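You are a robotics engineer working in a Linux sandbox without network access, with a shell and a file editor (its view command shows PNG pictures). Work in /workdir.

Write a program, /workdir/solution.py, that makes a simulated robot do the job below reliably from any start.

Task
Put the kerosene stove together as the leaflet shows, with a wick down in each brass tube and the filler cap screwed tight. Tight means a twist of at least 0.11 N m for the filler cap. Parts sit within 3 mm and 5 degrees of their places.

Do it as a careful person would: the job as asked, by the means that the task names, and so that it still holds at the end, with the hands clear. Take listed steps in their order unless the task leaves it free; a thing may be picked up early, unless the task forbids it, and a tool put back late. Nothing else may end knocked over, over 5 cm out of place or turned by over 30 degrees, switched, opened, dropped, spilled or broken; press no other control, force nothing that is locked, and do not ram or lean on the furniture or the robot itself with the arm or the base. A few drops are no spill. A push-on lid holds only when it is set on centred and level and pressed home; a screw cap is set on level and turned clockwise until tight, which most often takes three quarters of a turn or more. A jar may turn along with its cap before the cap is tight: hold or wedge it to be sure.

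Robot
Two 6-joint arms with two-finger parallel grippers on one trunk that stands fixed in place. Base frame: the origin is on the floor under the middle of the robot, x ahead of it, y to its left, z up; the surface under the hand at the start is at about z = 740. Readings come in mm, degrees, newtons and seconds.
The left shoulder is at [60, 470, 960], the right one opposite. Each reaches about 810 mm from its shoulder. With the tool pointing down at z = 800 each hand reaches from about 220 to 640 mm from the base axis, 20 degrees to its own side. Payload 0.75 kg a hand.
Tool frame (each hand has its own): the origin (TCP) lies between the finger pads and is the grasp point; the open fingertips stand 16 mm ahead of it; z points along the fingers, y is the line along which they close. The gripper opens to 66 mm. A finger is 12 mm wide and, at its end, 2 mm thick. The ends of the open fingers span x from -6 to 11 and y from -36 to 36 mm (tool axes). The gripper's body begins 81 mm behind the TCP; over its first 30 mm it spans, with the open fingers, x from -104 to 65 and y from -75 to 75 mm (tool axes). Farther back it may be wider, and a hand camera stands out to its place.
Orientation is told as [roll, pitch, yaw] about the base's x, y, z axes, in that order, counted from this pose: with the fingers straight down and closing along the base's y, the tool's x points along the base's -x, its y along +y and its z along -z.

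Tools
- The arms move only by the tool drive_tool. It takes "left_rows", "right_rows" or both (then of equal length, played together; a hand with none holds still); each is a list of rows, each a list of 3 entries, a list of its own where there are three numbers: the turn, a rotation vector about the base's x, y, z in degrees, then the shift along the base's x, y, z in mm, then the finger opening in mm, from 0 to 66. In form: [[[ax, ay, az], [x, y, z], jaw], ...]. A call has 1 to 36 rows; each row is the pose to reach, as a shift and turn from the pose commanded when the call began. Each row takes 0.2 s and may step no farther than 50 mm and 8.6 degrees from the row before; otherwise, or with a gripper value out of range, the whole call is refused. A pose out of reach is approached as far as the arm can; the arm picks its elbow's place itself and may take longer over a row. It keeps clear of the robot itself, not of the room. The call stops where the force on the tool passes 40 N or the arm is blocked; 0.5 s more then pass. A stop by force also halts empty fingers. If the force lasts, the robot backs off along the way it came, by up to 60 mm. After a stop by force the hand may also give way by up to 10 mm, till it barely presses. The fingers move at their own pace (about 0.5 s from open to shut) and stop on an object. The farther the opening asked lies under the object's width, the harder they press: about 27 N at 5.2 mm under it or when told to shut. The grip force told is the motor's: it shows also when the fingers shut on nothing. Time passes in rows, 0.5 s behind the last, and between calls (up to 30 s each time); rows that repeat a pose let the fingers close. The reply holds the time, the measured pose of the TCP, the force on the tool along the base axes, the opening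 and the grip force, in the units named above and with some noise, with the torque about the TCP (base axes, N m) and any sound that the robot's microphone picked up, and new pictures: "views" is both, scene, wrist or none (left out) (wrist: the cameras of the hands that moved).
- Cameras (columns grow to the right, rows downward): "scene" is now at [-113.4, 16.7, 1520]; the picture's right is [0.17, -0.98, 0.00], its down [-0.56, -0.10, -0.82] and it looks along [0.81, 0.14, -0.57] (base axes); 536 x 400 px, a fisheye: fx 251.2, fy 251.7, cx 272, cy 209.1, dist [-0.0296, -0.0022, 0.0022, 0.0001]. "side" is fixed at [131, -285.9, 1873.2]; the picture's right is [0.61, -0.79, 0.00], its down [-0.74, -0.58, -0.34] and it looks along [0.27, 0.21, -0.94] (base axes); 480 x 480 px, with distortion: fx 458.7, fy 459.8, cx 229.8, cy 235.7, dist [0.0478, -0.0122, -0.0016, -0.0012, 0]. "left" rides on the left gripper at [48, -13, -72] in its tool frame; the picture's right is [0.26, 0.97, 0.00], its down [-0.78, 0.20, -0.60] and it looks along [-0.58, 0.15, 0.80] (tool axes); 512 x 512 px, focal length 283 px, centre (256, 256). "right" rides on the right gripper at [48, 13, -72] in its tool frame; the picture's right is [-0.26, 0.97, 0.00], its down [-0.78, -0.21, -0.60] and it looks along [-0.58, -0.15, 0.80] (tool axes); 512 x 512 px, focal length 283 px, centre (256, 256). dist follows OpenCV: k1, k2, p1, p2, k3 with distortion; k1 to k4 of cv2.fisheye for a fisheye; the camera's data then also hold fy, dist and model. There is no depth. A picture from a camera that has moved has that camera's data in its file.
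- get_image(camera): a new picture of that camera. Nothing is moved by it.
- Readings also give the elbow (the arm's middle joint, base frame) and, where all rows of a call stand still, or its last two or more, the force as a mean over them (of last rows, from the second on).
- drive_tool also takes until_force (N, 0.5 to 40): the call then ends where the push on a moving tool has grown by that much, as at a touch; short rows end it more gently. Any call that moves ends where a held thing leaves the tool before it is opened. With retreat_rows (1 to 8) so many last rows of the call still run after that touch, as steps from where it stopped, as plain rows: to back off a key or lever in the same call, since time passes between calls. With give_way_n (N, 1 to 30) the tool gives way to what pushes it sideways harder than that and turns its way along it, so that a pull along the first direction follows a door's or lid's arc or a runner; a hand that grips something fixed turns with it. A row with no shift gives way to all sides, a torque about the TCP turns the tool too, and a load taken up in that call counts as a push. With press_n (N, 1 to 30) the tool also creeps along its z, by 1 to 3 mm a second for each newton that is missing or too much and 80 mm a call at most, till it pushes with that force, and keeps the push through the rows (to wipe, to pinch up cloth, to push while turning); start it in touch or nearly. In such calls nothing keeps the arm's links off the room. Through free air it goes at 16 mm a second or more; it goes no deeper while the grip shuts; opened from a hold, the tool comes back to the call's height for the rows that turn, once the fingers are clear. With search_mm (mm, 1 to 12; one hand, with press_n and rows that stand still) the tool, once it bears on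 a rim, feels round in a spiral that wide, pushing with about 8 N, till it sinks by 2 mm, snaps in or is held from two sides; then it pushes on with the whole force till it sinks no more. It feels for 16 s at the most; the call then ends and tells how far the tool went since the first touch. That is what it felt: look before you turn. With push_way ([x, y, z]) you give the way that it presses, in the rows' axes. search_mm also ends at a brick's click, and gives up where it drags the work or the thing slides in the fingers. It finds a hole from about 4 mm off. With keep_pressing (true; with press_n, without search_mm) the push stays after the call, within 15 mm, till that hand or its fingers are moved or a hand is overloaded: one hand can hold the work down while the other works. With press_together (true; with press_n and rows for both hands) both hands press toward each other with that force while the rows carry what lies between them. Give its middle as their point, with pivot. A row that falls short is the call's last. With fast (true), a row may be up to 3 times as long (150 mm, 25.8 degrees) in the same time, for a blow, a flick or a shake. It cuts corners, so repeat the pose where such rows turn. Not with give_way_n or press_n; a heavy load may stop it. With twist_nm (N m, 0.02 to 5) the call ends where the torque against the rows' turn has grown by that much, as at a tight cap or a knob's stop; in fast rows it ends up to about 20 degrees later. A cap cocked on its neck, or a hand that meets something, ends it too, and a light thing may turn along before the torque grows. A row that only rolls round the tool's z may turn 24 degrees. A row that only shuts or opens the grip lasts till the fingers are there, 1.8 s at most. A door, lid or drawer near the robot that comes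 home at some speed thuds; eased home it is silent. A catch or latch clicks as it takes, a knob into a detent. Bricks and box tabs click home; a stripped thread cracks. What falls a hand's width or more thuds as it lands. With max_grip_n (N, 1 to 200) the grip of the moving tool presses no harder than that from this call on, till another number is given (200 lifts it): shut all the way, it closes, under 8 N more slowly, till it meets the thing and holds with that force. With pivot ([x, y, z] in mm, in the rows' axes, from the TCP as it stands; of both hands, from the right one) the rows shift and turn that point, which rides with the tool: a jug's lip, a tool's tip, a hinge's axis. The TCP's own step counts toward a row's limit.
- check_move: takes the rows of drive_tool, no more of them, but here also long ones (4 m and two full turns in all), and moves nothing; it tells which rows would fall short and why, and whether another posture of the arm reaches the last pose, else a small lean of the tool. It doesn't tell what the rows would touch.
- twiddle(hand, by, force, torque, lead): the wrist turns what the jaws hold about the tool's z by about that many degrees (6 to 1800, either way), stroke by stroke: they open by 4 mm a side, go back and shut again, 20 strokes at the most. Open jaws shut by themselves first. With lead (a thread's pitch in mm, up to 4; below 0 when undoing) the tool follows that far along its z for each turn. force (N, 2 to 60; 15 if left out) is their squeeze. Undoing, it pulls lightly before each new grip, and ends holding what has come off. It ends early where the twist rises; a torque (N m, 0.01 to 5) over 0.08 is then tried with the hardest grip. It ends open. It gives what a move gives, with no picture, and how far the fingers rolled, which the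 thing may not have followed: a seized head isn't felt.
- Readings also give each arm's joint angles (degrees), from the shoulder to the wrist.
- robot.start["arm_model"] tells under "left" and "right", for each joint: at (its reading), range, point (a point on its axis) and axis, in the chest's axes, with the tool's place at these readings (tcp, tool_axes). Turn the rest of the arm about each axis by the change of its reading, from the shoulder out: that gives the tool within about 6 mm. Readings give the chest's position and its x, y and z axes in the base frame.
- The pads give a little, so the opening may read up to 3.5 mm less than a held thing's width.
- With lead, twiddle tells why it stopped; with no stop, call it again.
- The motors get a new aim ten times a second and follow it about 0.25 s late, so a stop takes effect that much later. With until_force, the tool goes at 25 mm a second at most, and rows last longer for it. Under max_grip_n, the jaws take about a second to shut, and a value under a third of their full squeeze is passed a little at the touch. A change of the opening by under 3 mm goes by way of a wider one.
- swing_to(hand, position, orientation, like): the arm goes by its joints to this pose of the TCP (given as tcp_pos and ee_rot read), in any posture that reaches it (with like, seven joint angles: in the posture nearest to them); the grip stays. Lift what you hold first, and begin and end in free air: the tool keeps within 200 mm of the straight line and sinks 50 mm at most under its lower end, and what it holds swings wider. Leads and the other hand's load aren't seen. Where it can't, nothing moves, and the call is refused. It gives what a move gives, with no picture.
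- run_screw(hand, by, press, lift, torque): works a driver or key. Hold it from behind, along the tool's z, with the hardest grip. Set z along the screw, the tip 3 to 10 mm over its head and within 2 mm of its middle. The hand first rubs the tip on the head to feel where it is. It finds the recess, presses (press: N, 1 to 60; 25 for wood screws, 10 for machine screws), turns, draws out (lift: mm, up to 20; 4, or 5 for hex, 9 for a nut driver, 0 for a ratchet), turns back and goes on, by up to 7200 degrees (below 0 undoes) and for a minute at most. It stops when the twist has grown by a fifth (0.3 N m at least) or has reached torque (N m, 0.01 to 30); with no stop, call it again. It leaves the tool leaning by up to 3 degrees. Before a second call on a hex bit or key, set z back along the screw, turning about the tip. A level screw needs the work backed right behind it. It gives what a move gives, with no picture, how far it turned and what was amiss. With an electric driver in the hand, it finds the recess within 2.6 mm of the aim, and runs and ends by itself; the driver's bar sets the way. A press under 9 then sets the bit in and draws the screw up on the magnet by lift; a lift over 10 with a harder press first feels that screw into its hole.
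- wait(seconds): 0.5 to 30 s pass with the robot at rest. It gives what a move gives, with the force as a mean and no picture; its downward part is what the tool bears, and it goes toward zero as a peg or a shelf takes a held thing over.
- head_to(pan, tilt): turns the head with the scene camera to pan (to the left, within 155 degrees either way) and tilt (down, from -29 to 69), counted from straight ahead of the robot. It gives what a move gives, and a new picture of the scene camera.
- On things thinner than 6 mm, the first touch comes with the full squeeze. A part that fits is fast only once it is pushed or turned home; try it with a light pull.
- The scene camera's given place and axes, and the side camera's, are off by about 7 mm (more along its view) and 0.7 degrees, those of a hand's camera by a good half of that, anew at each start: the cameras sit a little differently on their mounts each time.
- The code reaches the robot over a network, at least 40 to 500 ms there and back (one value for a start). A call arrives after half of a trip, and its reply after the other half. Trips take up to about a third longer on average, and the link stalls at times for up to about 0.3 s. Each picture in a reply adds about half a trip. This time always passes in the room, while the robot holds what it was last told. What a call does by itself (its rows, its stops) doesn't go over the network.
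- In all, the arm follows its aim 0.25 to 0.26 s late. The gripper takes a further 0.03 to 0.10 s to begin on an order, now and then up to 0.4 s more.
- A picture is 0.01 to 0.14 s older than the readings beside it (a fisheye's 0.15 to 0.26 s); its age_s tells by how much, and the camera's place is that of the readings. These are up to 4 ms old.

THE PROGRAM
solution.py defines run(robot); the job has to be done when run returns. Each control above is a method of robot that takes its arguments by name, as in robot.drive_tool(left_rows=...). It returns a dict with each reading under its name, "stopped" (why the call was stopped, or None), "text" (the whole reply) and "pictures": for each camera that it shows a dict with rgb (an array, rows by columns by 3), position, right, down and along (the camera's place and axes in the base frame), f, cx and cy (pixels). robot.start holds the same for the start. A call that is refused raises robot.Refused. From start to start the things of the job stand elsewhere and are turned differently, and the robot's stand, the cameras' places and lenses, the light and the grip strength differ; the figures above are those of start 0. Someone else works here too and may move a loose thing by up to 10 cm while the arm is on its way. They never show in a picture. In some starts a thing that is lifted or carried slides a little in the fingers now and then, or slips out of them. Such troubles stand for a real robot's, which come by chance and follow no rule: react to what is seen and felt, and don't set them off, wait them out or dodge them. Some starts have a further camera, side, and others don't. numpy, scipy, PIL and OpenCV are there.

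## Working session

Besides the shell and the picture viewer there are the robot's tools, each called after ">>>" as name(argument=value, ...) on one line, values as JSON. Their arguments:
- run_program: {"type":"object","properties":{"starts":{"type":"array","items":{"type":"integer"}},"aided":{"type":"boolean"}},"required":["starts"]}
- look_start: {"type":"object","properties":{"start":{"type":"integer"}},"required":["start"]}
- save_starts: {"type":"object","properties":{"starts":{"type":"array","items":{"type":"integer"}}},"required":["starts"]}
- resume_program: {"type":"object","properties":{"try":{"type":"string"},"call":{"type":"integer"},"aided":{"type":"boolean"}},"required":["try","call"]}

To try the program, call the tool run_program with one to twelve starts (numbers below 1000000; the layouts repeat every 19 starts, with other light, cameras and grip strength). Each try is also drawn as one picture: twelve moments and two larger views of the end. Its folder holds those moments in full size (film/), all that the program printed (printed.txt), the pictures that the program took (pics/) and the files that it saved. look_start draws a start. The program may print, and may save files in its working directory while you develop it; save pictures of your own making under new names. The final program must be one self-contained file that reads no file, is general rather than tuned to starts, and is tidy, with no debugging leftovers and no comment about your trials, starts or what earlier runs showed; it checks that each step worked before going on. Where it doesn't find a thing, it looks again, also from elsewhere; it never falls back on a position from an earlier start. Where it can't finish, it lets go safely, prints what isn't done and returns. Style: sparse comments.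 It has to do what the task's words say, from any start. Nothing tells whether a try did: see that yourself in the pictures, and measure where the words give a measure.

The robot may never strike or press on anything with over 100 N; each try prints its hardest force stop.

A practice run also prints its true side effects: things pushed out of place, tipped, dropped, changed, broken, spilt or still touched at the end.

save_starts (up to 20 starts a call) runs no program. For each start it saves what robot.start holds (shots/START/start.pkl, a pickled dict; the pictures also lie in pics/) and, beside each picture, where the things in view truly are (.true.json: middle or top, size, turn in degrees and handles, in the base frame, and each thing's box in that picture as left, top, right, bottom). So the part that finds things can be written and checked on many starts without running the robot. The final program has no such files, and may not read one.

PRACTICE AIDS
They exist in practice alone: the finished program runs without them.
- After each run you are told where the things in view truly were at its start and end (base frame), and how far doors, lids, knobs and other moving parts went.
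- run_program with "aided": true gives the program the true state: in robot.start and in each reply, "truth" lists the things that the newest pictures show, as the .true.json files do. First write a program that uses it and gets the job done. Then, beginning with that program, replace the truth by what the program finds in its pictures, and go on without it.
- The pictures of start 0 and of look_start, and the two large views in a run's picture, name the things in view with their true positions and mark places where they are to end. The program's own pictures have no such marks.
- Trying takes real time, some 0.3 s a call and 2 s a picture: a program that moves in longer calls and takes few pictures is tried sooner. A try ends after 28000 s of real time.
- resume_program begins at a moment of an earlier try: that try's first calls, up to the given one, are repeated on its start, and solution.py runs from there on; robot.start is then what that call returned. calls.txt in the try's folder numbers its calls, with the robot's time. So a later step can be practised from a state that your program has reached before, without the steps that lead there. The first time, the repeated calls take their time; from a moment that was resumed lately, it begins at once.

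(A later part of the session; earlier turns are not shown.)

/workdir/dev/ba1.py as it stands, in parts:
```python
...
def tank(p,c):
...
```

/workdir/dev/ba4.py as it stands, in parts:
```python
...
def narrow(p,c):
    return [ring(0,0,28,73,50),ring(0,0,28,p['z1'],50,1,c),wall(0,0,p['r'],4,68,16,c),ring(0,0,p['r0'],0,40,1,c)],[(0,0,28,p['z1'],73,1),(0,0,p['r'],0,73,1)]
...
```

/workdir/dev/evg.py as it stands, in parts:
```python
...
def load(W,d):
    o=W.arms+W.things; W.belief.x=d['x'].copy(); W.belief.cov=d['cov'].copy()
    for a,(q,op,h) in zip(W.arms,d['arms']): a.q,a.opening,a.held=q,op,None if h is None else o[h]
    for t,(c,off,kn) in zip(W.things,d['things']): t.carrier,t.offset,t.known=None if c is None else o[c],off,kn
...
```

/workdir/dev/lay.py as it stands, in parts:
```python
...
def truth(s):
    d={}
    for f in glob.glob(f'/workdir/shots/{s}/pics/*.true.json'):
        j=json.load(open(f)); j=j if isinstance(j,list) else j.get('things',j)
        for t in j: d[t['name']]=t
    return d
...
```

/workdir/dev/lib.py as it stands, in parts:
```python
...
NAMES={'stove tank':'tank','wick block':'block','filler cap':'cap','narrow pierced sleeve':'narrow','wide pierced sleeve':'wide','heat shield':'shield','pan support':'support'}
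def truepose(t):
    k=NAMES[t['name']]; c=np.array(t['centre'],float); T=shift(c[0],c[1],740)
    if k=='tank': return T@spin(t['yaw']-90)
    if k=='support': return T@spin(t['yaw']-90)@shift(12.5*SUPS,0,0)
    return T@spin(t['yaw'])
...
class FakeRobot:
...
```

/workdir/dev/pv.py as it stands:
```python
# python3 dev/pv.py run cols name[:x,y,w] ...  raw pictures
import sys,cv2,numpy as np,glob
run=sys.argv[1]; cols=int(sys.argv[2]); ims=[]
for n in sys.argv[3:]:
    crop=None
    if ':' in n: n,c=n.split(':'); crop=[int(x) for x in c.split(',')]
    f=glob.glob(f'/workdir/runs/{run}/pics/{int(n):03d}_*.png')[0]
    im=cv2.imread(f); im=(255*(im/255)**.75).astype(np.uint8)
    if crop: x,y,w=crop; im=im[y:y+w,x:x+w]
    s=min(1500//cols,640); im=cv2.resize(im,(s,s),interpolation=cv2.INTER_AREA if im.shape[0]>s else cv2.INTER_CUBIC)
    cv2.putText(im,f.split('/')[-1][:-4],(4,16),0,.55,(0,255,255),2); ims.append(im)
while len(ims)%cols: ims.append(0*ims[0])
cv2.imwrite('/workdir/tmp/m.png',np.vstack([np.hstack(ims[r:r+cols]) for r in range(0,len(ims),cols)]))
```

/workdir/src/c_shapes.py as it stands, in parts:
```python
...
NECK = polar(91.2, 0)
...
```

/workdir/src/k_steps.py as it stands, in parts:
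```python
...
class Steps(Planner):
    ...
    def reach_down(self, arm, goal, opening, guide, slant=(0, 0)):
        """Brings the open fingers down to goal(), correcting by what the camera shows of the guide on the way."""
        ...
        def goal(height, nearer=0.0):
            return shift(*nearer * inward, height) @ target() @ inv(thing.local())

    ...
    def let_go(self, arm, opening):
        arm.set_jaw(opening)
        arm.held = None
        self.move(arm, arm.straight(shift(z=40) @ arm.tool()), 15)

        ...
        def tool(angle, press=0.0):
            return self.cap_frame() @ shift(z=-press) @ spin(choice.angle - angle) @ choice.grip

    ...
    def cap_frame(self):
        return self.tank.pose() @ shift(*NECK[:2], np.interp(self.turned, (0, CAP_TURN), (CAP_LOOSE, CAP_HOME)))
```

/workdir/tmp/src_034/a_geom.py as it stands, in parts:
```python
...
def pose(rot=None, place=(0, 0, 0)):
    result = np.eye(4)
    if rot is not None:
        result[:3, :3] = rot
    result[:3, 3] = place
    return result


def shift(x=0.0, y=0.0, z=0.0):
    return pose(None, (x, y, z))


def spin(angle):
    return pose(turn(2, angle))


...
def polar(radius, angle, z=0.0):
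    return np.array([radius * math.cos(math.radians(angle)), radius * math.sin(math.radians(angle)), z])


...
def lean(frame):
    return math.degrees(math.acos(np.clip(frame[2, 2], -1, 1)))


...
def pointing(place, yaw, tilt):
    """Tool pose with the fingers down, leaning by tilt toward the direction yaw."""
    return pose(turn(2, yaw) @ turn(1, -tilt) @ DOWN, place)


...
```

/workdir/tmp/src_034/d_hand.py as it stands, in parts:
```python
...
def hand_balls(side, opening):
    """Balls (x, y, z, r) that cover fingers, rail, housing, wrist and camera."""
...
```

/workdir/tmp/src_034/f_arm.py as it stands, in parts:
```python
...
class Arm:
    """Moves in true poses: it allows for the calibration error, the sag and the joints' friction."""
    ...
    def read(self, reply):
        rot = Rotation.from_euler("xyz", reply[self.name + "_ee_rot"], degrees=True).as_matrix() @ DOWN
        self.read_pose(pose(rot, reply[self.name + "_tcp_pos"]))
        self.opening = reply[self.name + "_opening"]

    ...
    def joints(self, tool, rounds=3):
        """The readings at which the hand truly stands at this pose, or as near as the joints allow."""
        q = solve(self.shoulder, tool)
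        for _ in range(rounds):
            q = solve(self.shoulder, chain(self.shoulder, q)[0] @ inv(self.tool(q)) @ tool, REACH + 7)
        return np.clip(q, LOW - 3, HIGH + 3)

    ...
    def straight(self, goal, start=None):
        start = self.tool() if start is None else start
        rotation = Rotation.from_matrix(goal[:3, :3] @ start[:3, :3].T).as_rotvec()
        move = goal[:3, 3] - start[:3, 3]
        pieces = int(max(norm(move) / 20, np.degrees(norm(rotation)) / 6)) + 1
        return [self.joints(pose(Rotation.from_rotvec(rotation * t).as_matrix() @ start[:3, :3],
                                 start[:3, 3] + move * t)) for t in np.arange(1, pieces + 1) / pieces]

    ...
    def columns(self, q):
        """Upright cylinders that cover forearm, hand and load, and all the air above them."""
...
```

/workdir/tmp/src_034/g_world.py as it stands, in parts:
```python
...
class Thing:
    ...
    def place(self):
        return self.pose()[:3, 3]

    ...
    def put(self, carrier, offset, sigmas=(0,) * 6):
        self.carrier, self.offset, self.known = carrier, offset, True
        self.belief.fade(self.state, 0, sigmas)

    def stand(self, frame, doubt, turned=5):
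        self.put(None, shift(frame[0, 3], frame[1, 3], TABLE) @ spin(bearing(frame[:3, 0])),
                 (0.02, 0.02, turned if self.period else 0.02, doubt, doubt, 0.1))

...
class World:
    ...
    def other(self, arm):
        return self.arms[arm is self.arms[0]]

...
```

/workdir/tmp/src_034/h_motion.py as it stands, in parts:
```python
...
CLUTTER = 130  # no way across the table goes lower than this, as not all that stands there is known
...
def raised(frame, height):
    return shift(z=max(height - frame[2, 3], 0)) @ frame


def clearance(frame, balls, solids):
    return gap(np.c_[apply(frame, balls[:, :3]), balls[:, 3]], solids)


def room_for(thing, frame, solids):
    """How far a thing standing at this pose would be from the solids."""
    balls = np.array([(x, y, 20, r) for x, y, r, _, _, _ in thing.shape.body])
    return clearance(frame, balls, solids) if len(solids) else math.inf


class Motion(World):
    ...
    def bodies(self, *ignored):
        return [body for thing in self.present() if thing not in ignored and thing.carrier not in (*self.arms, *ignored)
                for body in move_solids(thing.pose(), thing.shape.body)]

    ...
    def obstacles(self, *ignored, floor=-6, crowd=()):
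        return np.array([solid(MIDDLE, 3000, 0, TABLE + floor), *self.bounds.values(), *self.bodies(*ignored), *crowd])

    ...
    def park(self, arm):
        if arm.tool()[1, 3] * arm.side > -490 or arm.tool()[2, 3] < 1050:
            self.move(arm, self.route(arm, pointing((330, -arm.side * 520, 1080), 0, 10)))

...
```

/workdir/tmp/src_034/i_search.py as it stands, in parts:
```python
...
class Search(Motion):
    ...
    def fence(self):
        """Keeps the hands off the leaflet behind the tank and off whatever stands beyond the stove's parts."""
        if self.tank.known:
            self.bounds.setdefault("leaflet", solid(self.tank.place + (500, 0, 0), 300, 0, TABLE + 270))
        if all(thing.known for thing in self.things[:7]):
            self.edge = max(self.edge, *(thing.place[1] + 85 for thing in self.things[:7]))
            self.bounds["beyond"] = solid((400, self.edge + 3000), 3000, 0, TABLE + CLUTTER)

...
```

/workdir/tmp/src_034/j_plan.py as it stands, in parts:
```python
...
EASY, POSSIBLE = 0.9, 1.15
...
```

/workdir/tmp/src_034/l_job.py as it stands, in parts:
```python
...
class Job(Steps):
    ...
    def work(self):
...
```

View /workdir/tmp/m.png

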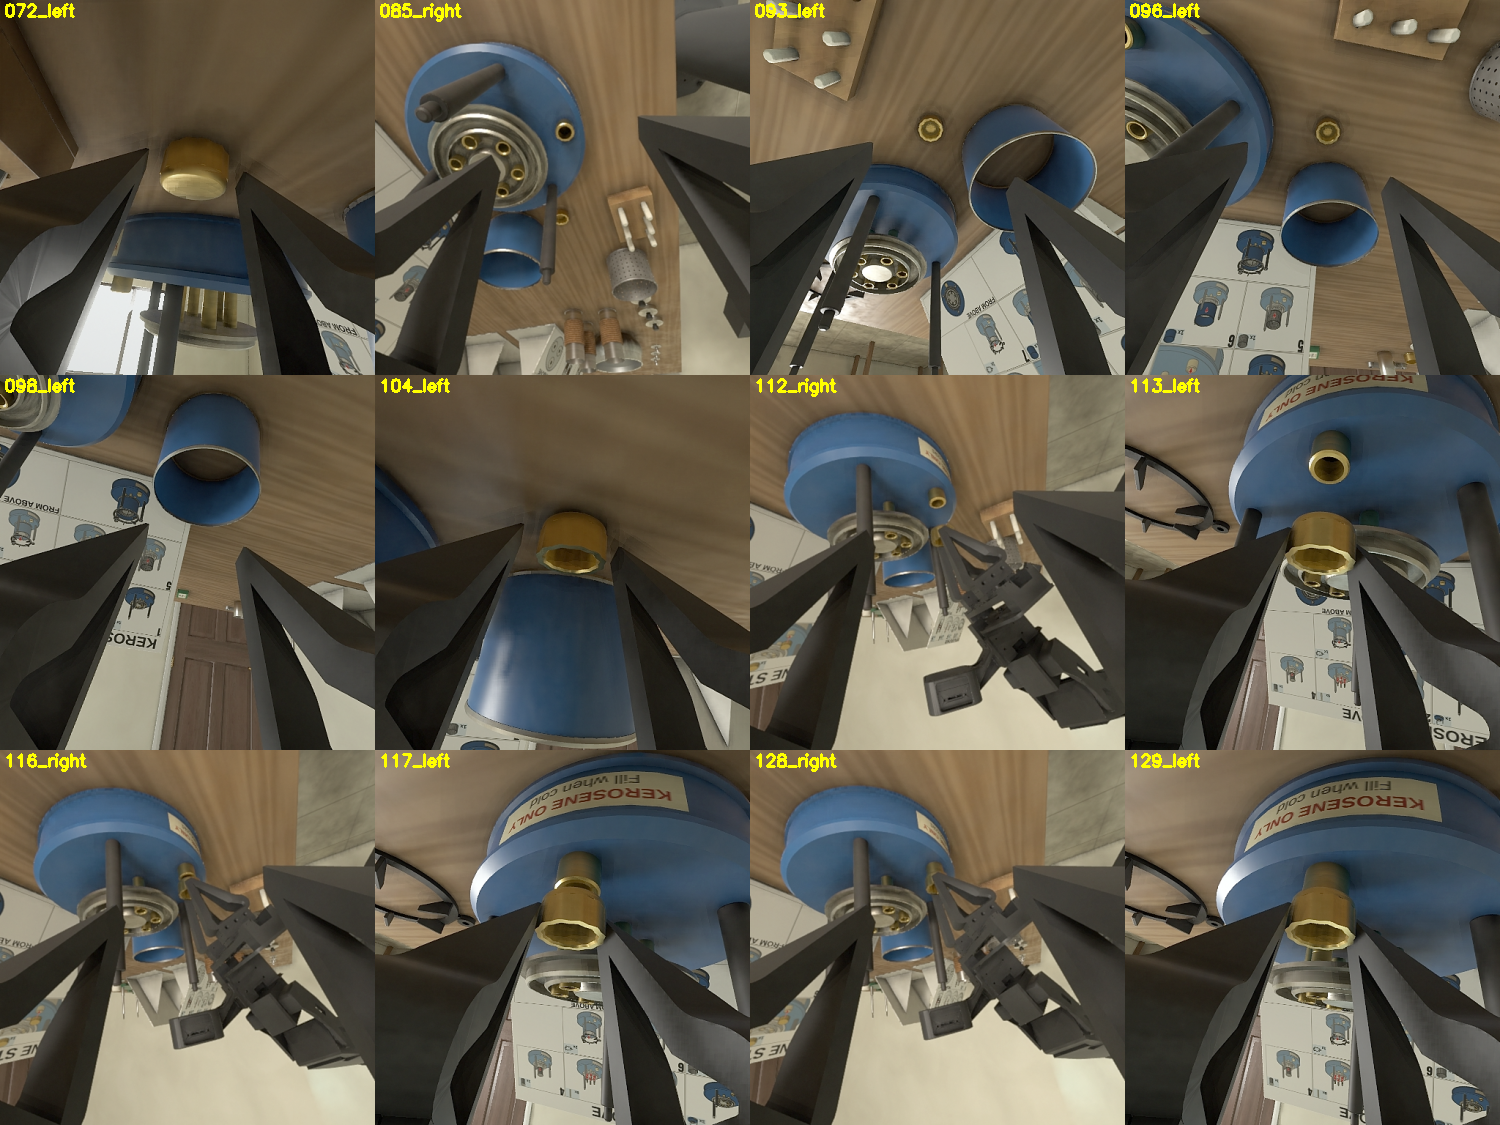

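```bash
cd /workdir && python3 dev/pv.py 035_start310 4 479 489 495 498 499 513 517 527 534 543 549 556; cat dev/simplan.py; grep -l "lean 1[0-9][0-9]" runs/*/log.txt | head; grep -h "= make_out" runs/0[2-3]*/log.txt | cut -c1-190 | tail -40
```

```text
exec(open('/workdir/dev/lib.py').read())
import os; sys.path.insert(0,'/workdir/dev'); import lay
def D(c): return '%s%.0f'%(c.arm.name[0],180-lean(c.grip))
class Sim(Job):
    o=''
    def take(W,th,c): W.o+=D(c); th.handled=True; th.put(c.arm,inv(spin(c.angle)@c.grip),[0]*6); c.arm.held=th
    def set_in(W,arm,seat,angle):
        th=arm.held; way=W.handling[th]; g=lambda h:shift(z=h)@W.tank.pose()@seat@spin(angle)@inv(th.local()); o=W.other(arm)
        o.q=o.joints(pointing((330,-o.side*520,1080),0,10)); arm.q=arm.joints(g(way.rise)); W.watch(arm,g(way.fall)); T=o.tool(); e=(T@o.camera())[:3,3]-(g(way.fall)@th.local())[:3,3]
        W.o+='[%.0f %.1f t%.0f] '%(norm(e),abs(unit(e[:2])@g(0)[:2,1]),180-lean(T)); W.park(o); W.park(arm); th.put(W.tank,seat,[0]*6); arm.held=None; W.seated[th]=seat
    def set_aside(W,arm,spot): W.o+='S(%.0f,%.0f)>'%tuple(spot[:2,3]); arm.held.stand(spot,1); arm.held=None
    def screw(W,c,l): W.o+='(%s/%d) '%(D(c),l)
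    def tow(W,seat,*arms):
        p=W.haul(seat,arms)
        if p:
            F=W.tank.pose()
            for _ in range(10): F=towed(F,p[1],p[2]/10)
            W.tank.stand(F,1); W.o+='TOW%.0f '%norm(p[2])
        return bool(p)
    def move(W,arm,path,*h):
        if not path: raise Trouble('no way')
        arm.q=path[-1]
    def survey(W):
        W.corner = np.min([(x - r, y - r) for x, y, r, _, _, _ in W.bodies()], 0)
        return True
    def recover(W): pass
    def withdraw(W): pass
    def persist(W,step): W.o+='| '; Job.persist(W,step)
    def advance(W,things):
        if os.environ.get('V'): print('  ',round(time.time()%1000),re.sub(r'\[.*?\]','',W.o)[-150:],np.round(W.tank.place[:2]),file=sys.stderr,flush=True)
        return Job.advance(W,things)
def setup(n,seed=None,which='tank'):
    W=Sim(FakeRobot(n)); W.robot.Refused=KeyError; tr={NAMES[k]:truepose(t) for k,t in lay.truth(n).items() if k in NAMES}
    for k,T in tr.items(): getattr(W,k).stand(T,1)
    W.fence()
    if seed is not None:
        rng=np.random.default_rng(seed); th=getattr(W,which); T=th.pose()
        for _ in range(200):
            F=shift(*polar(rng.uniform(50,100),rng.uniform(0,360)))@T@spin(rng.uniform(-20,20))
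            if room_for(th,F,W.bodies(th)+list(W.bounds.values()))>8 and F[0,3]>240: th.stand(F,1); break
    return W
if __name__=='__main__':
    import io,contextlib
    for n in map(int,sys.argv[1].split(',')):
        for which in (sys.argv[2:] or [None]):
            t=time.time(); W=setup(n,n*100+len(which) if which else None,which); p=getattr(W,which or 'tank').place
            with contextlib.redirect_stdout(io.StringIO()) as b: W.work()
            print('%2d'%n,which or '','(%.0f,%.0f)'%tuple(p[:2]),re.sub(r'\[.*?\]','',W.o),round(time.time()-t),'' if 'together' in b.getvalue() else b.getvalue().split('\n')[0],flush=True)
runs/034_start206/log.txt
[298]   = make_out False at [665.3 160.5 747.2] -> [665.3 160.5 754.4] lean 90 axis [-0.5  0.9  0. ] 
[302]   = make_out False at [444.1 527.2 754.4] -> [444.1 527.2 747.2] lean 0 axis [0. 0. 1.] 
[306]   = make_out False at [585.3 156.5 747.3] -> [585.3 156.5 754.4] lean 90 axis [-0.5  0.9  0. ] 
[310]   = make_out False at [468.4 259.1 754.4] -> [468.4 259.1 754.4] lean 90 axis [-0.9  0.3  0. ] 
[317]   = make_out False at [635.9 565.2 747.2] -> [635.9 565.2 754.4] lean 90 axis [-1.  0.  0.] 
[322]   = make_out False at [671.6 -63.7 754.4] -> [702.8 -79.9 754.5] lean 90 axis [-1.  0.  0.] 
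[327]   = make_out False at [724.5 192.7 747.3] -> [724.5 192.7 754.4] lean 90 axis [-0.9 -0.3  0. ] 
[331]   = make_out False at [685.8  80.4 754.4] -> [686.8  93.5 754.4] lean 90 axis [-0.2  1.   0. ] 
[335]   = make_out False at [277.7  55.9 747.3] -> [277.7  55.9 747.2] lean 0 axis [0. 0. 1.] 
[340]   = make_out False at [ 604.1 -241.3  754.4] -> [ 604.1 -241.3  754.4] lean 90 axis [-0.9  0.3  0. ] 
[347]   = make_out False at [743.  162.7 754.4] -> [743.  162.7 754.4] lean 90 axis [-0.9  0.3  0. ] 
[351]   = make_out False at [556.1 615.9 754.5] -> [556.1 615.9 754.4] lean 90 axis [-0.2 -1.   0. ] 
[355]   = make_out False at [451.1 260.2 754.4] -> [451.1 260.2 754.4] lean 90 axis [-1.  0.  0.] 
[363]   = make_out False at [633.3  51.  747.2] -> [633.3  51.  754.4] lean 90 axis [-0.8  0.6  0. ] 
[367]   = make_out False at [690.8 201.2 754.4] -> [681.  187.5 754.4] lean 90 axis [-0.9  0.3 -0. ] 
[375]   = make_out False at [636.8 150.  747.3] -> [636.8 150.  754.4] lean 90 axis [-0.9  0.3  0. ] 
[380]   = make_out False at [609.5 -79.5 747.3] -> [609.5 -79.5 747.2] lean 0 axis [0. 0. 1.] 
[386]   = make_out False at [ 515.5 -234.9  754.4] -> [ 520.8 -211.4  754.4] lean 90 axis [-0.5  0.8  0. ] 
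[391]   = make_out False at [507.5  28.9 754.4] -> [507.5  28.9 747.2] lean 0 axis [0. 0. 1.] 
[396]   = make_out False at [ 563.8 -202.1  754.4] -> [ 540.2 -193.7  754.4] lean 90 axis [-0.8  0.6 -0. ] 
[403]   = make_out False at [274.8  62.4 747.2] -> [274.8  62.4 747.2] lean 0 axis [0. 0. 1.] 
[407]   = make_out False at [669.3 104.8 754.3] -> [672.9  89.1 754.4] lean 90 axis [-0.1  1.   0. ] 
[412]   = make_out False at [582.1 -83.8 754.4] -> [582.1 -83.8 747.2] lean 0 axis [0. 0. 1.] 
[416]   = make_out False at [536.9 -31.3 754.4] -> [536.9 -31.3 747.2] lean 0 axis [0. 0. 1.] 
[423]   = make_out False at [631.  122.6 754.4] -> [631.  122.6 754.4] lean 90 axis [-0.2 -1.   0. ] 
[427]   = make_out False at [413.9 305.7 754.4] -> [413.9 305.7 754.4] lean 90 axis [-0.8 -0.6  0. ] 
[431]   = make_out False at [677.4 169.5 754.4] -> [677.4 169.5 747.2] lean 0 axis [0. 0. 1.] 
[438]   = make_out False at [ 246.6 -481.7  754.4] -> [ 246.6 -481.7  754.4] lean 90 axis [-0.9  0.3  0. ] 
[442]   = make_out False at [ 248.  -546.3  754.4] -> [ 248.  -546.3  754.4] lean 90 axis [-1.  0.  0.] 
[446]   = make_out False at [ 243.8 -391.3  754.4] -> [ 243.8 -391.3  754.4] lean 90 axis [-1.  0.  0.] 
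[452]   = make_out False at [ 568.3 -182.2  754.3] -> [ 542.7 -190.   754.3] lean 90 axis [-0.8  0.6 -0. ] 
[456]   = make_out False at [ 470.8 -429.5  754.4] -> [ 470.8 -429.5  747.2] lean 0 axis [0. 0. 1.] 
[460]   = make_out False at [ 423.2 -393.8  754.4] -> [ 423.2 -393.8  754.4] lean 90 axis [-0.9 -0.3  0. ] 
[467]   = make_out False at [453.7 217.8 747.3] -> [453.7 217.8 754.4] lean 90 axis [-0.5  0.9  0. ] 
[471]   = make_out False at [448.3 194.9 754.4] -> [448.3 194.9 754.4] lean 90 axis [-0.8  0.6  0. ] 
[477]   = make_out False at [663.2 160.6 747.3] -> [663.2 160.6 754.4] lean 90 axis [-0.5  0.9  0. ] 
[481]   = make_out False at [444.7 527.9 754.4] -> [444.7 527.9 747.2] lean 0 axis [0. 0. 1.] 
[485]   = make_out False at [587.5 154.1 747.3] -> [587.5 154.1 747.2] lean 0 axis [0. 0. 1.] 
[490]   = make_out True at [547.3 371.  778.1] -> [541.2 344.9 777.9] lean 0 axis [ 0. -0.  1.] 
[448]   = make_out True at [571.5 291.1 777.9] -> [561.6 277.7 777.6] lean 0 axis [ 0. -0.  1.] 
```

View /workdir/tmp/m.png

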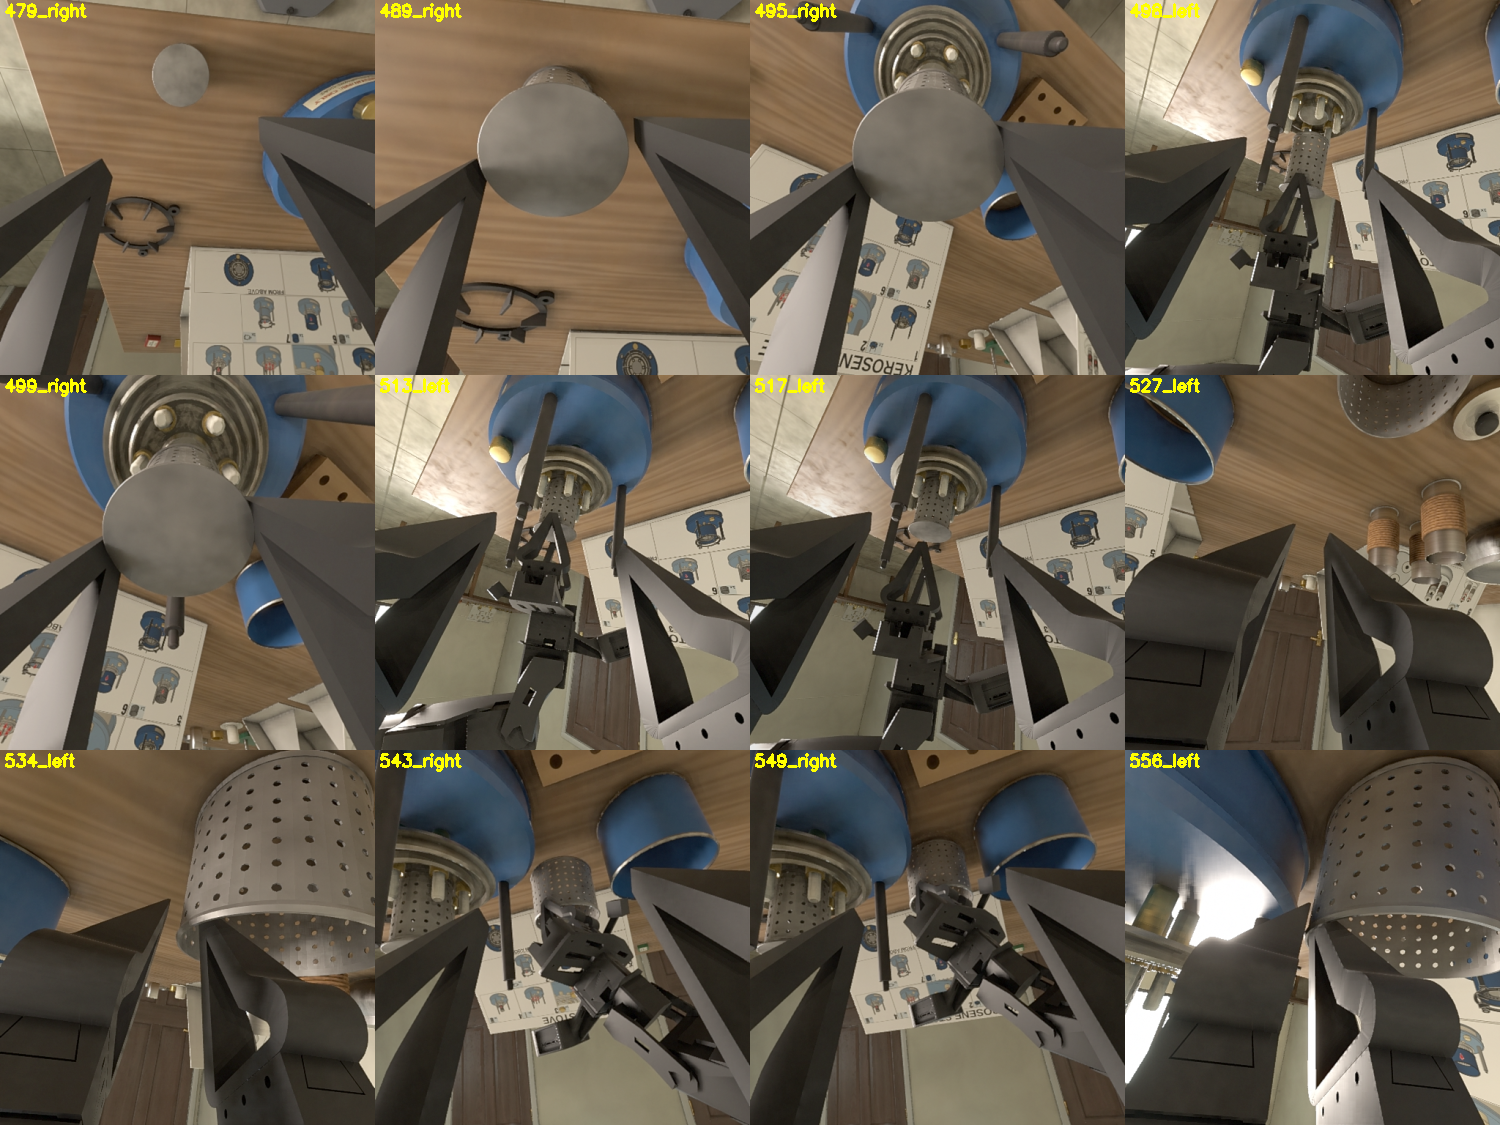

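```bash
cd /workdir && cat dev/lib.py dev/lay.py; awk '$1>=460' runs/035_start310/calls.txt | tr '\n' ';'; nproc; python3 - <<'E'
import json
for n in ('527_left','529_left','534_left','544_left','556_left'):
    d=json.load(open(f'/workdir/runs/035_start310/pics/{n}.json')); print(n,{k:d[k] for k in ('position','along')})
E
```

```text
import sys,os,glob,json,pickle,time
os.environ.setdefault('OMP_NUM_THREADS','1'); os.environ.setdefault('OPENBLAS_NUM_THREADS','1')
for _f in sorted(glob.glob('/workdir/src/[a-z]_*.py')): exec(compile(open(_f).read(),_f,'exec'))
np.set_printoptions(precision=2,suppress=True,linewidth=170)
def loadraw(path):
    d=json.load(open(path[:-4]+'.json')); d['rgb']=cv2.imread(path)[:,:,::-1].copy(); return d
def canvas(pic,s=2,g=.75):
    im=np.clip(np.exp(pic.log)-10,0,255)[:,:,::-1]
    return cv2.resize((255*(im/255)**g).astype(np.uint8),None,fx=s,fy=s,interpolation=cv2.INTER_CUBIC)
def drawfit(im,f,s=2,col=(0,0,255),r=14):
    rows=f.visible()
    if not len(rows): return im
    u,n=f.picture.trace(f.frame,rows)
    for a,b,k in zip(u,n,rows[:,10]):
        p=tuple(int(x) for x in ((a+.5)*s-.5)*16); cv2.circle(im,p,r,col,-1,cv2.LINE_AA,4)
    return im
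def grid(ims,cols,out='/workdir/tmp/m.png'):
    H=max(i.shape[0] for i in ims);W=max(i.shape[1] for i in ims)
    ims=[cv2.copyMakeBorder(i,0,H-i.shape[0],0,W-i.shape[1],0) for i in ims]
    while len(ims)%cols: ims.append(np.zeros_like(ims[0]))
    cv2.imwrite(out,np.vstack([np.hstack(ims[r:r+cols]) for r in range(0,len(ims),cols)]))
NAMES={'stove tank':'tank','wick block':'block','filler cap':'cap','narrow pierced sleeve':'narrow','wide pierced sleeve':'wide','heat shield':'shield','pan support':'support'}
def truepose(t):
    k=NAMES[t['name']]; c=np.array(t['centre'],float); T=shift(c[0],c[1],740)
    if k=='tank': return T@spin(t['yaw']-90)
    if k=='support': return T@spin(t['yaw']-90)@shift(12.5*SUPS,0,0)
    return T@spin(t['yaw'])
SUPS=1
class FakeRobot:
    def __init__(s,n): s.start=pickle.load(open(f'/workdir/shots/{n%38}/start.pkl','rb'))
import re
def picfiles(run):
    run='/workdir/runs/'+run
    pics=sorted(f for f in glob.glob(run+'/pics/*.png') if not f.split('/')[-1].startswith('000'))
    num=[int(l.split()[0]) for l in open(run+'/calls.txt') if 'get_image' in l or 'head_to' in l]
    return dict(zip(num,pics))
def snaps(run):
    out={}
    with open('/workdir/runs/'+run+'/snaps.pkl','rb') as f:
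        while True:
            try: d=pickle.load(f); out[d['n']]=d
            except Exception: return out
def restore(run,d,W=None):
    W=W or Job(FakeRobot(int(run.split('start')[1])%19)); o=W.arms+W.things
    k=len(d['x']); W.belief.x[:k]=d['x']; W.belief.cov[:k,:k]=d['cov']
    for a,(q,op,h) in zip(W.arms,d['arms']): a.q,a.opening,a.held=q,op,None if h is None else o[h]
    for t,(c,off,kn) in zip(W.things,d['things']): t.carrier,t.offset,t.known=None if c is None else o[c],off,kn
    W.robot.get_image=lambda camera:dict(pictures={camera:loadraw(picfiles(run)[d['n']])})
    return W,W.view(W.arms[d['arm']=='left'])
import json,glob,numpy as np
N={'stove tank':'tank','wick block':'block','filler cap':'cap','narrow pierced sleeve':'narrow','wide pierced sleeve':'wide','heat shield':'shield','pan support':'support'}
def truth(s):
    d={}
    for f in glob.glob(f'/workdir/shots/{s}/pics/*.true.json'):
        j=json.load(open(f)); j=j if isinstance(j,list) else j.get('things',j)
        for t in j: d[t['name']]=t
    return d
if __name__=='__main__':
  for s in [i+k for i in range(19) for k in(0,19)]:
    d=truth(s); o=f'{s:2d} '
    for k,v in N.items():
        if k in d:
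            c=d[k]['centre']; o+=f"{v[:3]}({c[0]:.0f},{c[1]:.0f}"+(f",{d[k]['yaw']:.0f}" if v in('tank','block') else '')+') '
    if 'stove tank' in d:
        c=d['stove tank']['centre']; o+=f"z{c[2]} dR {np.hypot(c[0]-60,c[1]+470):.0f} dL {np.hypot(c[0]-60,c[1]-470):.0f}"
    print(o)
  print(truth(0).keys())
460 1169.9 s drive_tool;461 1171.8 s drive_tool;462 1171.9 s get_image;463 1172.5 s get_image;464 1177.4 s drive_tool;465 1179.4 s drive_tool;466 1179.5 s get_image;467 1213.8 s drive_tool;468 1216.9 s drive_tool;469 1222.8 s drive_tool;470 1228.5 s drive_tool;471 1229.7 s head_to;472 1238.2 s drive_tool;473 1238.4 s get_image;474 1256.3 s drive_tool;475 1262.4 s drive_tool;476 1262.6 s get_image;477 1266.5 s drive_tool;478 1266.6 s get_image;479 1269.0 s drive_tool;480 1270.6 s drive_tool;481 1272.3 s drive_tool;482 1274.8 s drive_tool;483 1274.9 s get_image;484 1277.1 s drive_tool;485 1278.6 s drive_tool;486 1281.2 s drive_tool;487 1289.9 s drive_tool;488 1291.4 s drive_tool;489 1300.1 s drive_tool;490 1301.9 s drive_tool;491 1302.0 s get_image;492 1302.4 s get_image;493 1307.7 s drive_tool;494 1309.4 s drive_tool;495 1311.0 s drive_tool;496 1312.7 s drive_tool;497 1312.8 s get_image;498 1313.1 s get_image;499 1318.3 s drive_tool;500 1320.0 s drive_tool;501 1321.6 s drive_tool;502 1323.5 s drive_tool;503 1323.6 s get_image;504 1324.0 s get_image;505 1328.4 s drive_tool;506 1330.5 s drive_tool;507 1336.2 s drive_tool;508 1342.2 s drive_tool;509 1362.5 s drive_tool;510 1368.4 s drive_tool;2
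527_left {'position': [311.3, 237.3, 1002.3], 'along': [0.8726, 0.3235, -0.3659]}
529_left {'position': [309.3, 240.5, 875.9], 'along': [0.8725, 0.3347, -0.3561]}
534_left {'position': [310.5, 241.4, 847.3], 'along': [0.8693, 0.3413, -0.3575]}
544_left {'position': [478.7, 41.2, 885.6], 'along': [0.4712, -0.8213, -0.3217]}
556_left {'position': [479.9, 41.7, 851.2], 'along': [0.4732, -0.818, -0.3269]}
```

```bash
cd /workdir && cat > dev/sim2.py <<'E'
exec(open('/workdir/dev/lib.py').read())
import os; sys.path.insert(0,'/workdir/dev'); import lay
def D(c): return '%s%.0f'%(c.arm.name[0],180-lean(c.grip))
def follow(a,path,*x,**k): a.q=path[-1]; a.opening=a.opening if a.jaw==0 else a.jaw
Arm.follow=follow
def set_jaw(a,o): a.jaw=o; a.opening=o or 14.5
Arm.set_jaw=set_jaw
class Sim(Job):
    o=''
    def holds(W,arm,th): return True
    def look(W,*a): pass
    def gauge(W,*a): pass
    def view(W,arm): return None
    def check_face(W,*a): pass
    def take(W,th,c):
        W.o+=D(c); Job.take(W,th,c); c.arm.opening=W.handling[th].jaws[1]
    def check_seat(W,th,base,seat,arm=None):
        th.put(base,seat); W.seated[th]=seat; W.limit=EASY; W.tried.clear(); W.o+=' '
    def set_aside(W,arm,spot): W.o+='S(%.0f,%.0f)>'%tuple(spot[:2,3]); Job.set_aside(W,arm,spot)
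    def screw(W,c,l): W.o+='(%s/%d) '%(D(c),l); W.reach_down(c.arm,lambda:W.cap_frame()@spin(c.angle)@c.grip,40,W.tank); W.let_go(c.arm,40)
    def tow(W,seat,*arms):
        p=W.tank.place; r=Job.tow(W,seat,*arms)
        if r: W.o+='TOW(%.0f,%.0f) '%tuple(W.tank.place[:2])
        return r
    def recognize(W,v,th,f): th.known=True; return True
    def find(W,th,ov=None):
        W.o+='find '
        for a in W.arms: W.park(a)
        th.known=True
    def survey(W):
        W.corner = np.min([(x - r, y - r) for x, y, r, _, _, _ in W.bodies()], 0)
        for a in W.arms: a.q=a.joints(pointing((330,-a.side*520,1080),0,10))
        return True
    def withdraw(W): pass
    def persist(W,step): W.o+='| '; Job.persist(W,step)
def setup(n,seed=None,which=None,calib=1.):
    W=Sim(FakeRobot(n)); W.robot.Refused=KeyError; tr={NAMES[k]:truepose(t) for k,t in lay.truth(n).items() if k in NAMES}
    rng=np.random.default_rng(seed)
    for a in W.arms: W.belief.x[a.errors]=calib*rng.normal(size=18)*np.sqrt(np.diag(W.belief.cov)[a.errors])
    for k,T in tr.items(): getattr(W,k).stand(T,1)
    W.fence()
    if which:
        th=getattr(W,which); T=th.pose()
        for _ in range(200):
            F=shift(*polar(rng.uniform(50,100),rng.uniform(0,360)))@T@spin(rng.uniform(-20,20))
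            if room_for(th,F,W.bodies(th)+list(W.bounds.values()))>8 and F[0,3]>240: th.stand(F,1); break
    return W
def go(W):
    import io,contextlib
    t=time.time()
    with contextlib.redirect_stdout(io.StringIO()) as b: W.work()
    L=b.getvalue().strip().split('\n'); c=collections.Counter(l[9:] for l in L[:-1])
    return '%s %.0fs %s %s'%(W.o,time.time()-t,dict(c) or '','' if 'together' in L[-1] else 'FAIL')
if __name__=='__main__':
    for n in map(int,sys.argv[1].split(',')):
        for which in (sys.argv[3:] or [None]):
            which=None if which=='-' else which
            W=setup(n,n*100+len(which or '')+int(sys.argv[2])*10000,which); p=getattr(W,which or 'tank').place
            print('%2d'%n,which or '','(%.0f,%.0f)'%tuple(p[:2]),go(W),flush=True)
E
cat > tmp/r310.py <<'E'
__name__='x'; exec(open('/workdir/dev/sim2.py').read())
def mk(seed):
    W=setup(6,seed); W.survey(); W.survey=lambda:True
    W.tank.stand(shift(430,-133)@spin(-64-90),1)
    W.cap.put(W.tank,shift(*NECK[:2],59)); W.seated[W.cap]=W.cap.offset; W.tight=True
    for w,s in zip(W.wicks,W.handling[W.wicks[0]].seats): w.put(W.tank,s); W.seated[w]=s
    W.narrow.put(W.tank,shift(z=92)); W.seated[W.narrow]=W.narrow.offset
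    return W
for seed in range(int(sys.argv[1]),int(sys.argv[2])):
    W=mk(seed); print(seed,go(W),flush=True)
E
python3 dev/lay.py | grep -E "^ ?(6|25) "; (timeout 500 python3 tmp/r310.py 0 5 & timeout 500 python3 tmp/r310.py 5 10; wait)
```

```text
 6 tan(516,-168,-63) blo(395,60,-92) cap(405,186) nar(333,-386) wid(381,308) shi(539,111) sup(645,-459) z841.0 dR 547 dL 784
25 tan(516,-168,-63) blo(395,60,-92) cap(405,186) nar(333,-386) wid(381,308) shi(539,111) sup(645,-459) z841.0 dR 547 dL 784
0 | | | | | l35S(565,-15)>r35 | l35S(550,15)>r35 | r0  26s  
5 | | | | | l35S(565,-15)>r35 | l35S(550,15)>r35 | r0  30s  
1 | | | | | l35S(565,-15)>r35 | l35S(550,15)>r35 | r0  31s  
6 | | | | | l35S(565,-15)>r25 | l35S(550,15)>r35 | r0  28s  
7 | | | | | l35S(565,-15)>r35r35r35r35r35r35r35r35r35r35 27s {'the left arm was stopped: no clear way': 10} FAIL
2 | | | | | l35S(565,-15)>r35 | l35S(550,15)>r35 | r0  31s  
3 | | | | | l35S(565,-15)>r35 | l35S(550,15)>r35 | r0  30s  
8 | | | | | l35S(565,-15)>r25 | l35S(550,15)>r35 | r0  33s  
4 | | | | | l35S(565,-15)>r35 | l35S(550,15)>r35 | r0  26s  
9 | | | | | l35S(565,-15)>r25 | l35S(550,15)>r35 | r0  27s  
```

```bash
cd /workdir && cat > tmp/r310b.py <<'E'
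import sys; sys.argv=['',0,0]; exec(open('/workdir/tmp/r310.py').read())
W=mk(7); R=Sim.route; n=[0]
def route(W,arm,goal):
    p=R(W,arm,goal)
    if not p and n[0]<2:
        n[0]+=1; o=W.other(arm); crowd=o.columns(o.q); balls=hand_balls(arm.side,arm.opening); s=arm.tool()
        print('start',s[:3,3],'other',o.tool()[:3,3],'goal',goal[:3,3])
        for h in (1080,1140,1180):
            up=arm.straight(raised(s,h)); over=arm.joints(raised(goal,h)); ac=np.linspace(up[-1],over,12)
            print(h,'up',[round(clearance(arm.tool(q),balls,crowd)) for q in up],'across',[round(clearance(arm.tool(q),balls,crowd)) for q in ac],[round(clearance(arm.tool(q),balls,W.obstacles(floor=CLUTTER))) for q in ac])
        print('other can park',bool(R(W,o,pointing((330,-o.side*520,1080),0,10))))
    return p
Sim.route=route
print(go(W))
E
python3 tmp/r310b.py
```

```text
| | | | | l35S(565,-15)>r35r35r35r35r35r35r35r35r35r35 32s {'4.42 -38.75 855.73] other [357.32  17.37 948.28] goal [ 330.  520. 1080.]': 1, '33, 33, 33, 33, 33, 31, 26, 21, 16, 11, 7, 2] across [2, 40, 83, 125, 158, 190, 221, 250, 277, 301, 322, 340] [124, 172, 200, 211, 220, 226, 229, 228, 225, 218, 207, 193]': 1, '33, 33, 33, 33, 33, 31, 25, 21, 16, 11, 6, 1, -3, -7, -10] across [-10, 34, 77, 117, 152, 186, 218, 247, 275, 299, 321, 340] [169, 211, 240, 251, 260, 267, 272, 274, 273, 269, 262, 253]': 1, '33, 33, 33, 33, 33, 30, 25, 20, 15, 10, 5, 1, -4, -7, -10, -12, -14] across [-14, 30, 74, 113, 149, 183, 215, 246, 274, 299, 321, 340] [196, 237, 263, 275, 284, 292, 298, 301, 303, 302, 299, 293]': 1, ' park False': 2, 'the left arm was stopped: no clear way': 10, '04.2   -18.33 1039.43] other [ 357.32   17.37 1055.  ] goal [ 330.  520. 1080.]': 1, '6, 2, -1] across [-1, 38, 81, 123, 156, 189, 221, 250, 277, 301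, 322, 340] [138, 183, 209, 219, 227, 231, 233, 232, 227, 219, 208, 193]': 1, '5, 1, -3, -8, -10, -12] across [-12, 32, 76, 115, 151, 185, 217, 247, 274, 299, 321, 340] [183, 224, 249, 260, 267, 273, 276, 277, 275, 270, 263, 253]': 1, '5, 0, -4, -8, -11, -12, -14, -16] across [-16, 28, 72, 111, 147, 182, 214, 245, 273, 298, 321, 340] [212, 250, 273, 283, 291, 298, 302, 305, 305, 303, 299, 293]': 1} FAIL
```

```bash
cd /workdir && cp -r src tmp/src_035 && python3 - <<'E'
exec(open('/workdir/tmp/ed.py').read())
f='h_motion.py'
try: open('/workdir/src/'+f); 
except Exception as e: print(e)
print(open('/workdir/tmp/ed.py').read())
E
grep -h -A12 "TAKE filler" runs/034_start200/log.txt | head -16; ls runs | grep -E "^0(2[2-9]|3[0-4])" | tr '\n' ' '; grep -l "lean 18\|lean 17" runs/*/log.txt; grep -h "make_out True" runs/*/log.txt | cut -c1-150 | head -40
```

```text
def sub(f,a,b):
    s=open('/workdir/src/'+f).read(); assert s.count(a)==1,(f,a,s.count(a)); open('/workdir/src/'+f,'w').write(s.replace(a,b))
def between(f,a,b,new):
    s=open('/workdir/src/'+f).read(); assert s.count(a)==1,(f,a,s.count(a)); i=s.index(a); j=s.index(b,i) if b else len(s); open('/workdir/src/'+f,'w').write(s[:i]+new+s[j:])

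[42] TAKE filler cap <1.17 left t30 a270>
[44]   see tank ok 0.64/1 n385 [ 0.1 -0.1  0.  -0.3  0.2  0.4]
[46]   see filler cap ok 0.40/4 n54 [-0.1  0.2 -0.  -2.  -0.9  0.1]
[51]   see filler cap ok 0.46/0 n53 [-0.   0.  -0.  -0.  -0.1 -0.2]
[52]   jaw 0 op 28.8 grip 33 F[-1.2  0.5  0.4] T[ 2. -3.  2.]
[53] SET_IN left [91.2  0.  65. ] 240
[55]   see tank ok 0.70/4 n358 [-0.1  0.1 -0.2 -1.6  1.6  0.3]
[57]   = watch [ -79.2 -119.2  115.7] t35 y91
[58]   see tank ok 0.63/5 n336 [ 0.  -0.3 -0.1  1.6  3.7 -3.2]
[59]   see tank ok 0.62/11 n178 [-0.  -0.1  0.1  1.4 -1.1 -2.1]
[59]   = weigh 0.73/n29 0.65/n36
[59]   = gauge op 28.8 F[-2.4  3.3 -0.9] pad [-0.1 -0.3 12.5] tilt 30.2 lean 0.3 [428.1 -74.4 849.4] 
[61]   see tank ok 0.63/2 n321 [-0.1 -0.   0.   0.2  0.  -0.2]
022_start0 022_start1 022_start10 022_start12 022_start2 022_start26 022_start3 022_start4 022_start5 022_start6 022_start8 022_start9 023_start12 023_start26 023_start3 023_start30 023_start31 023_start32 023_start33 023_start34 023_start35 023_start36 023_start37 023_start9 024_start38 024_start39 024_start40 024_start43 024_start46 024_start48 024_start50 024_start51 024_start52 024_start54 024_start55 024_start56 025_start38 025_start39 025_start40 025_start43 025_start46 025_start48 025_start50 025_start51 025_start52 025_start54 025_start55 025_start56 026_start100 026_start101 026_start102 026_start103 026_start104 026_start105 026_start106 026_start107 026_start108 026_start109 026_start110 026_start111 027_start112 027_start113 027_start114 027_start115 027_start116 027_start117 027_start118 027_start121 027_start124 027_start127 027_start130 027_start149 028_start108 029_start116 030_start108 031_start113 032_start108 033_start116 034_start200 034_start201 034_start202 034_start203 034_start204 034_start205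 034_start206 034_start207 034_start208 034_start209 034_start210 034_start211 runs/022_start0/log.txt
runs/034_start206/log.txt
[72]   = make_out True at [336.7  18.2 747.3] -> [332.4  34.4 747.2] lean 0 axis [0. 0. 1.] true [336.0, 38.0, 748.0] y175.0 t0 z[740.0, 756.0]
[328]   = make_out True at [310.   87.2 767. ] -> [310.6  84.  767. ] lean 0 axis [-0. -0.  1.] true [314.0, 88.0, 774.0] y-102.0 t0 z[746.0, 802.0]
[274]   = make_out True at [367.  264.9 744.6] -> [344.7 249.3 744.8] lean 90 axis [0.2 1.  0. ] true [338.0, 250.0, 745.0] y-11.0 t90 z[739.0, 751.0]
[482]   = make_out True at [254.4  29.3 776.4] -> [258.4  43.5 763.9] lean 90 axis [0.6 0.8 0. ] true [259.0, 41.0, 767.0] y-42.0 t88 z[726.0, 808.0]
[452]   = make_out True at [674.9 311.  778. ] -> [671.6 311.8 778.1] lean 0 axis [ 0. -0.  1.] true [668.0, 312.0, 778.0] y12.0 t0 z[740.0, 816.0]
[530]   = make_out True at [418.1 278.1 786. ] -> [415.6 270.6 798.7] lean 12 axis [0.2 0.1 1. ] true [418.0, 272.0, 798.0] y-88.0 t12 z[734.0, 862.0]
[556]   = make_out True at [ 515.8 -297.7  751.2] -> [ 496.5 -305.1  751.3] lean 0 axis [0. 0. 1.] true [488.0, -294.0, 751.0] y54.0 t0 z[740.0, 762.0
[466]   = make_out True at [528.  341.3 778. ] -> [521.4 332.6 777.9] lean 0 axis [ 0. -0.  1.] 
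[85]   = make_out True at [325.   -3.5 747.3] -> [323.5  -2.3 747.4] lean 0 axis [-0. -0.  1.] 
[498]   = make_out True at [667.6 262.5 777.9] -> [646.6 255.9 777.9] lean 0 axis [-0. -0.  1.] 
[509]   = make_out True at [707.2 225.3 778. ] -> [685.8 217.3 777.9] lean 0 axis [-0. -0.  1.] 
[542]   = make_out True at [ 394.6 -285.4  750.9] -> [ 402.9 -292.5  751.2] lean 0 axis [-0.  0.  1.] 
[564]   = make_out True at [507.3 116.6 785.8] -> [519.7 120.8 786.2] lean 0 axis [-0. -0.  1.] 
[485]   = make_out True at [318.3 -11.3 778. ] -> [318.2  -8.6 777.8] lean 0 axis [0. 0. 1.] 
[490]   = make_out True at [547.3 371.  778.1] -> [541.2 344.9 777.9] lean 0 axis [ 0. -0.  1.] 
[448]   = make_out True at [571.5 291.1 777.9] -> [561.6 277.7 777.6] lean 0 axis [ 0. -0.  1.] 
```

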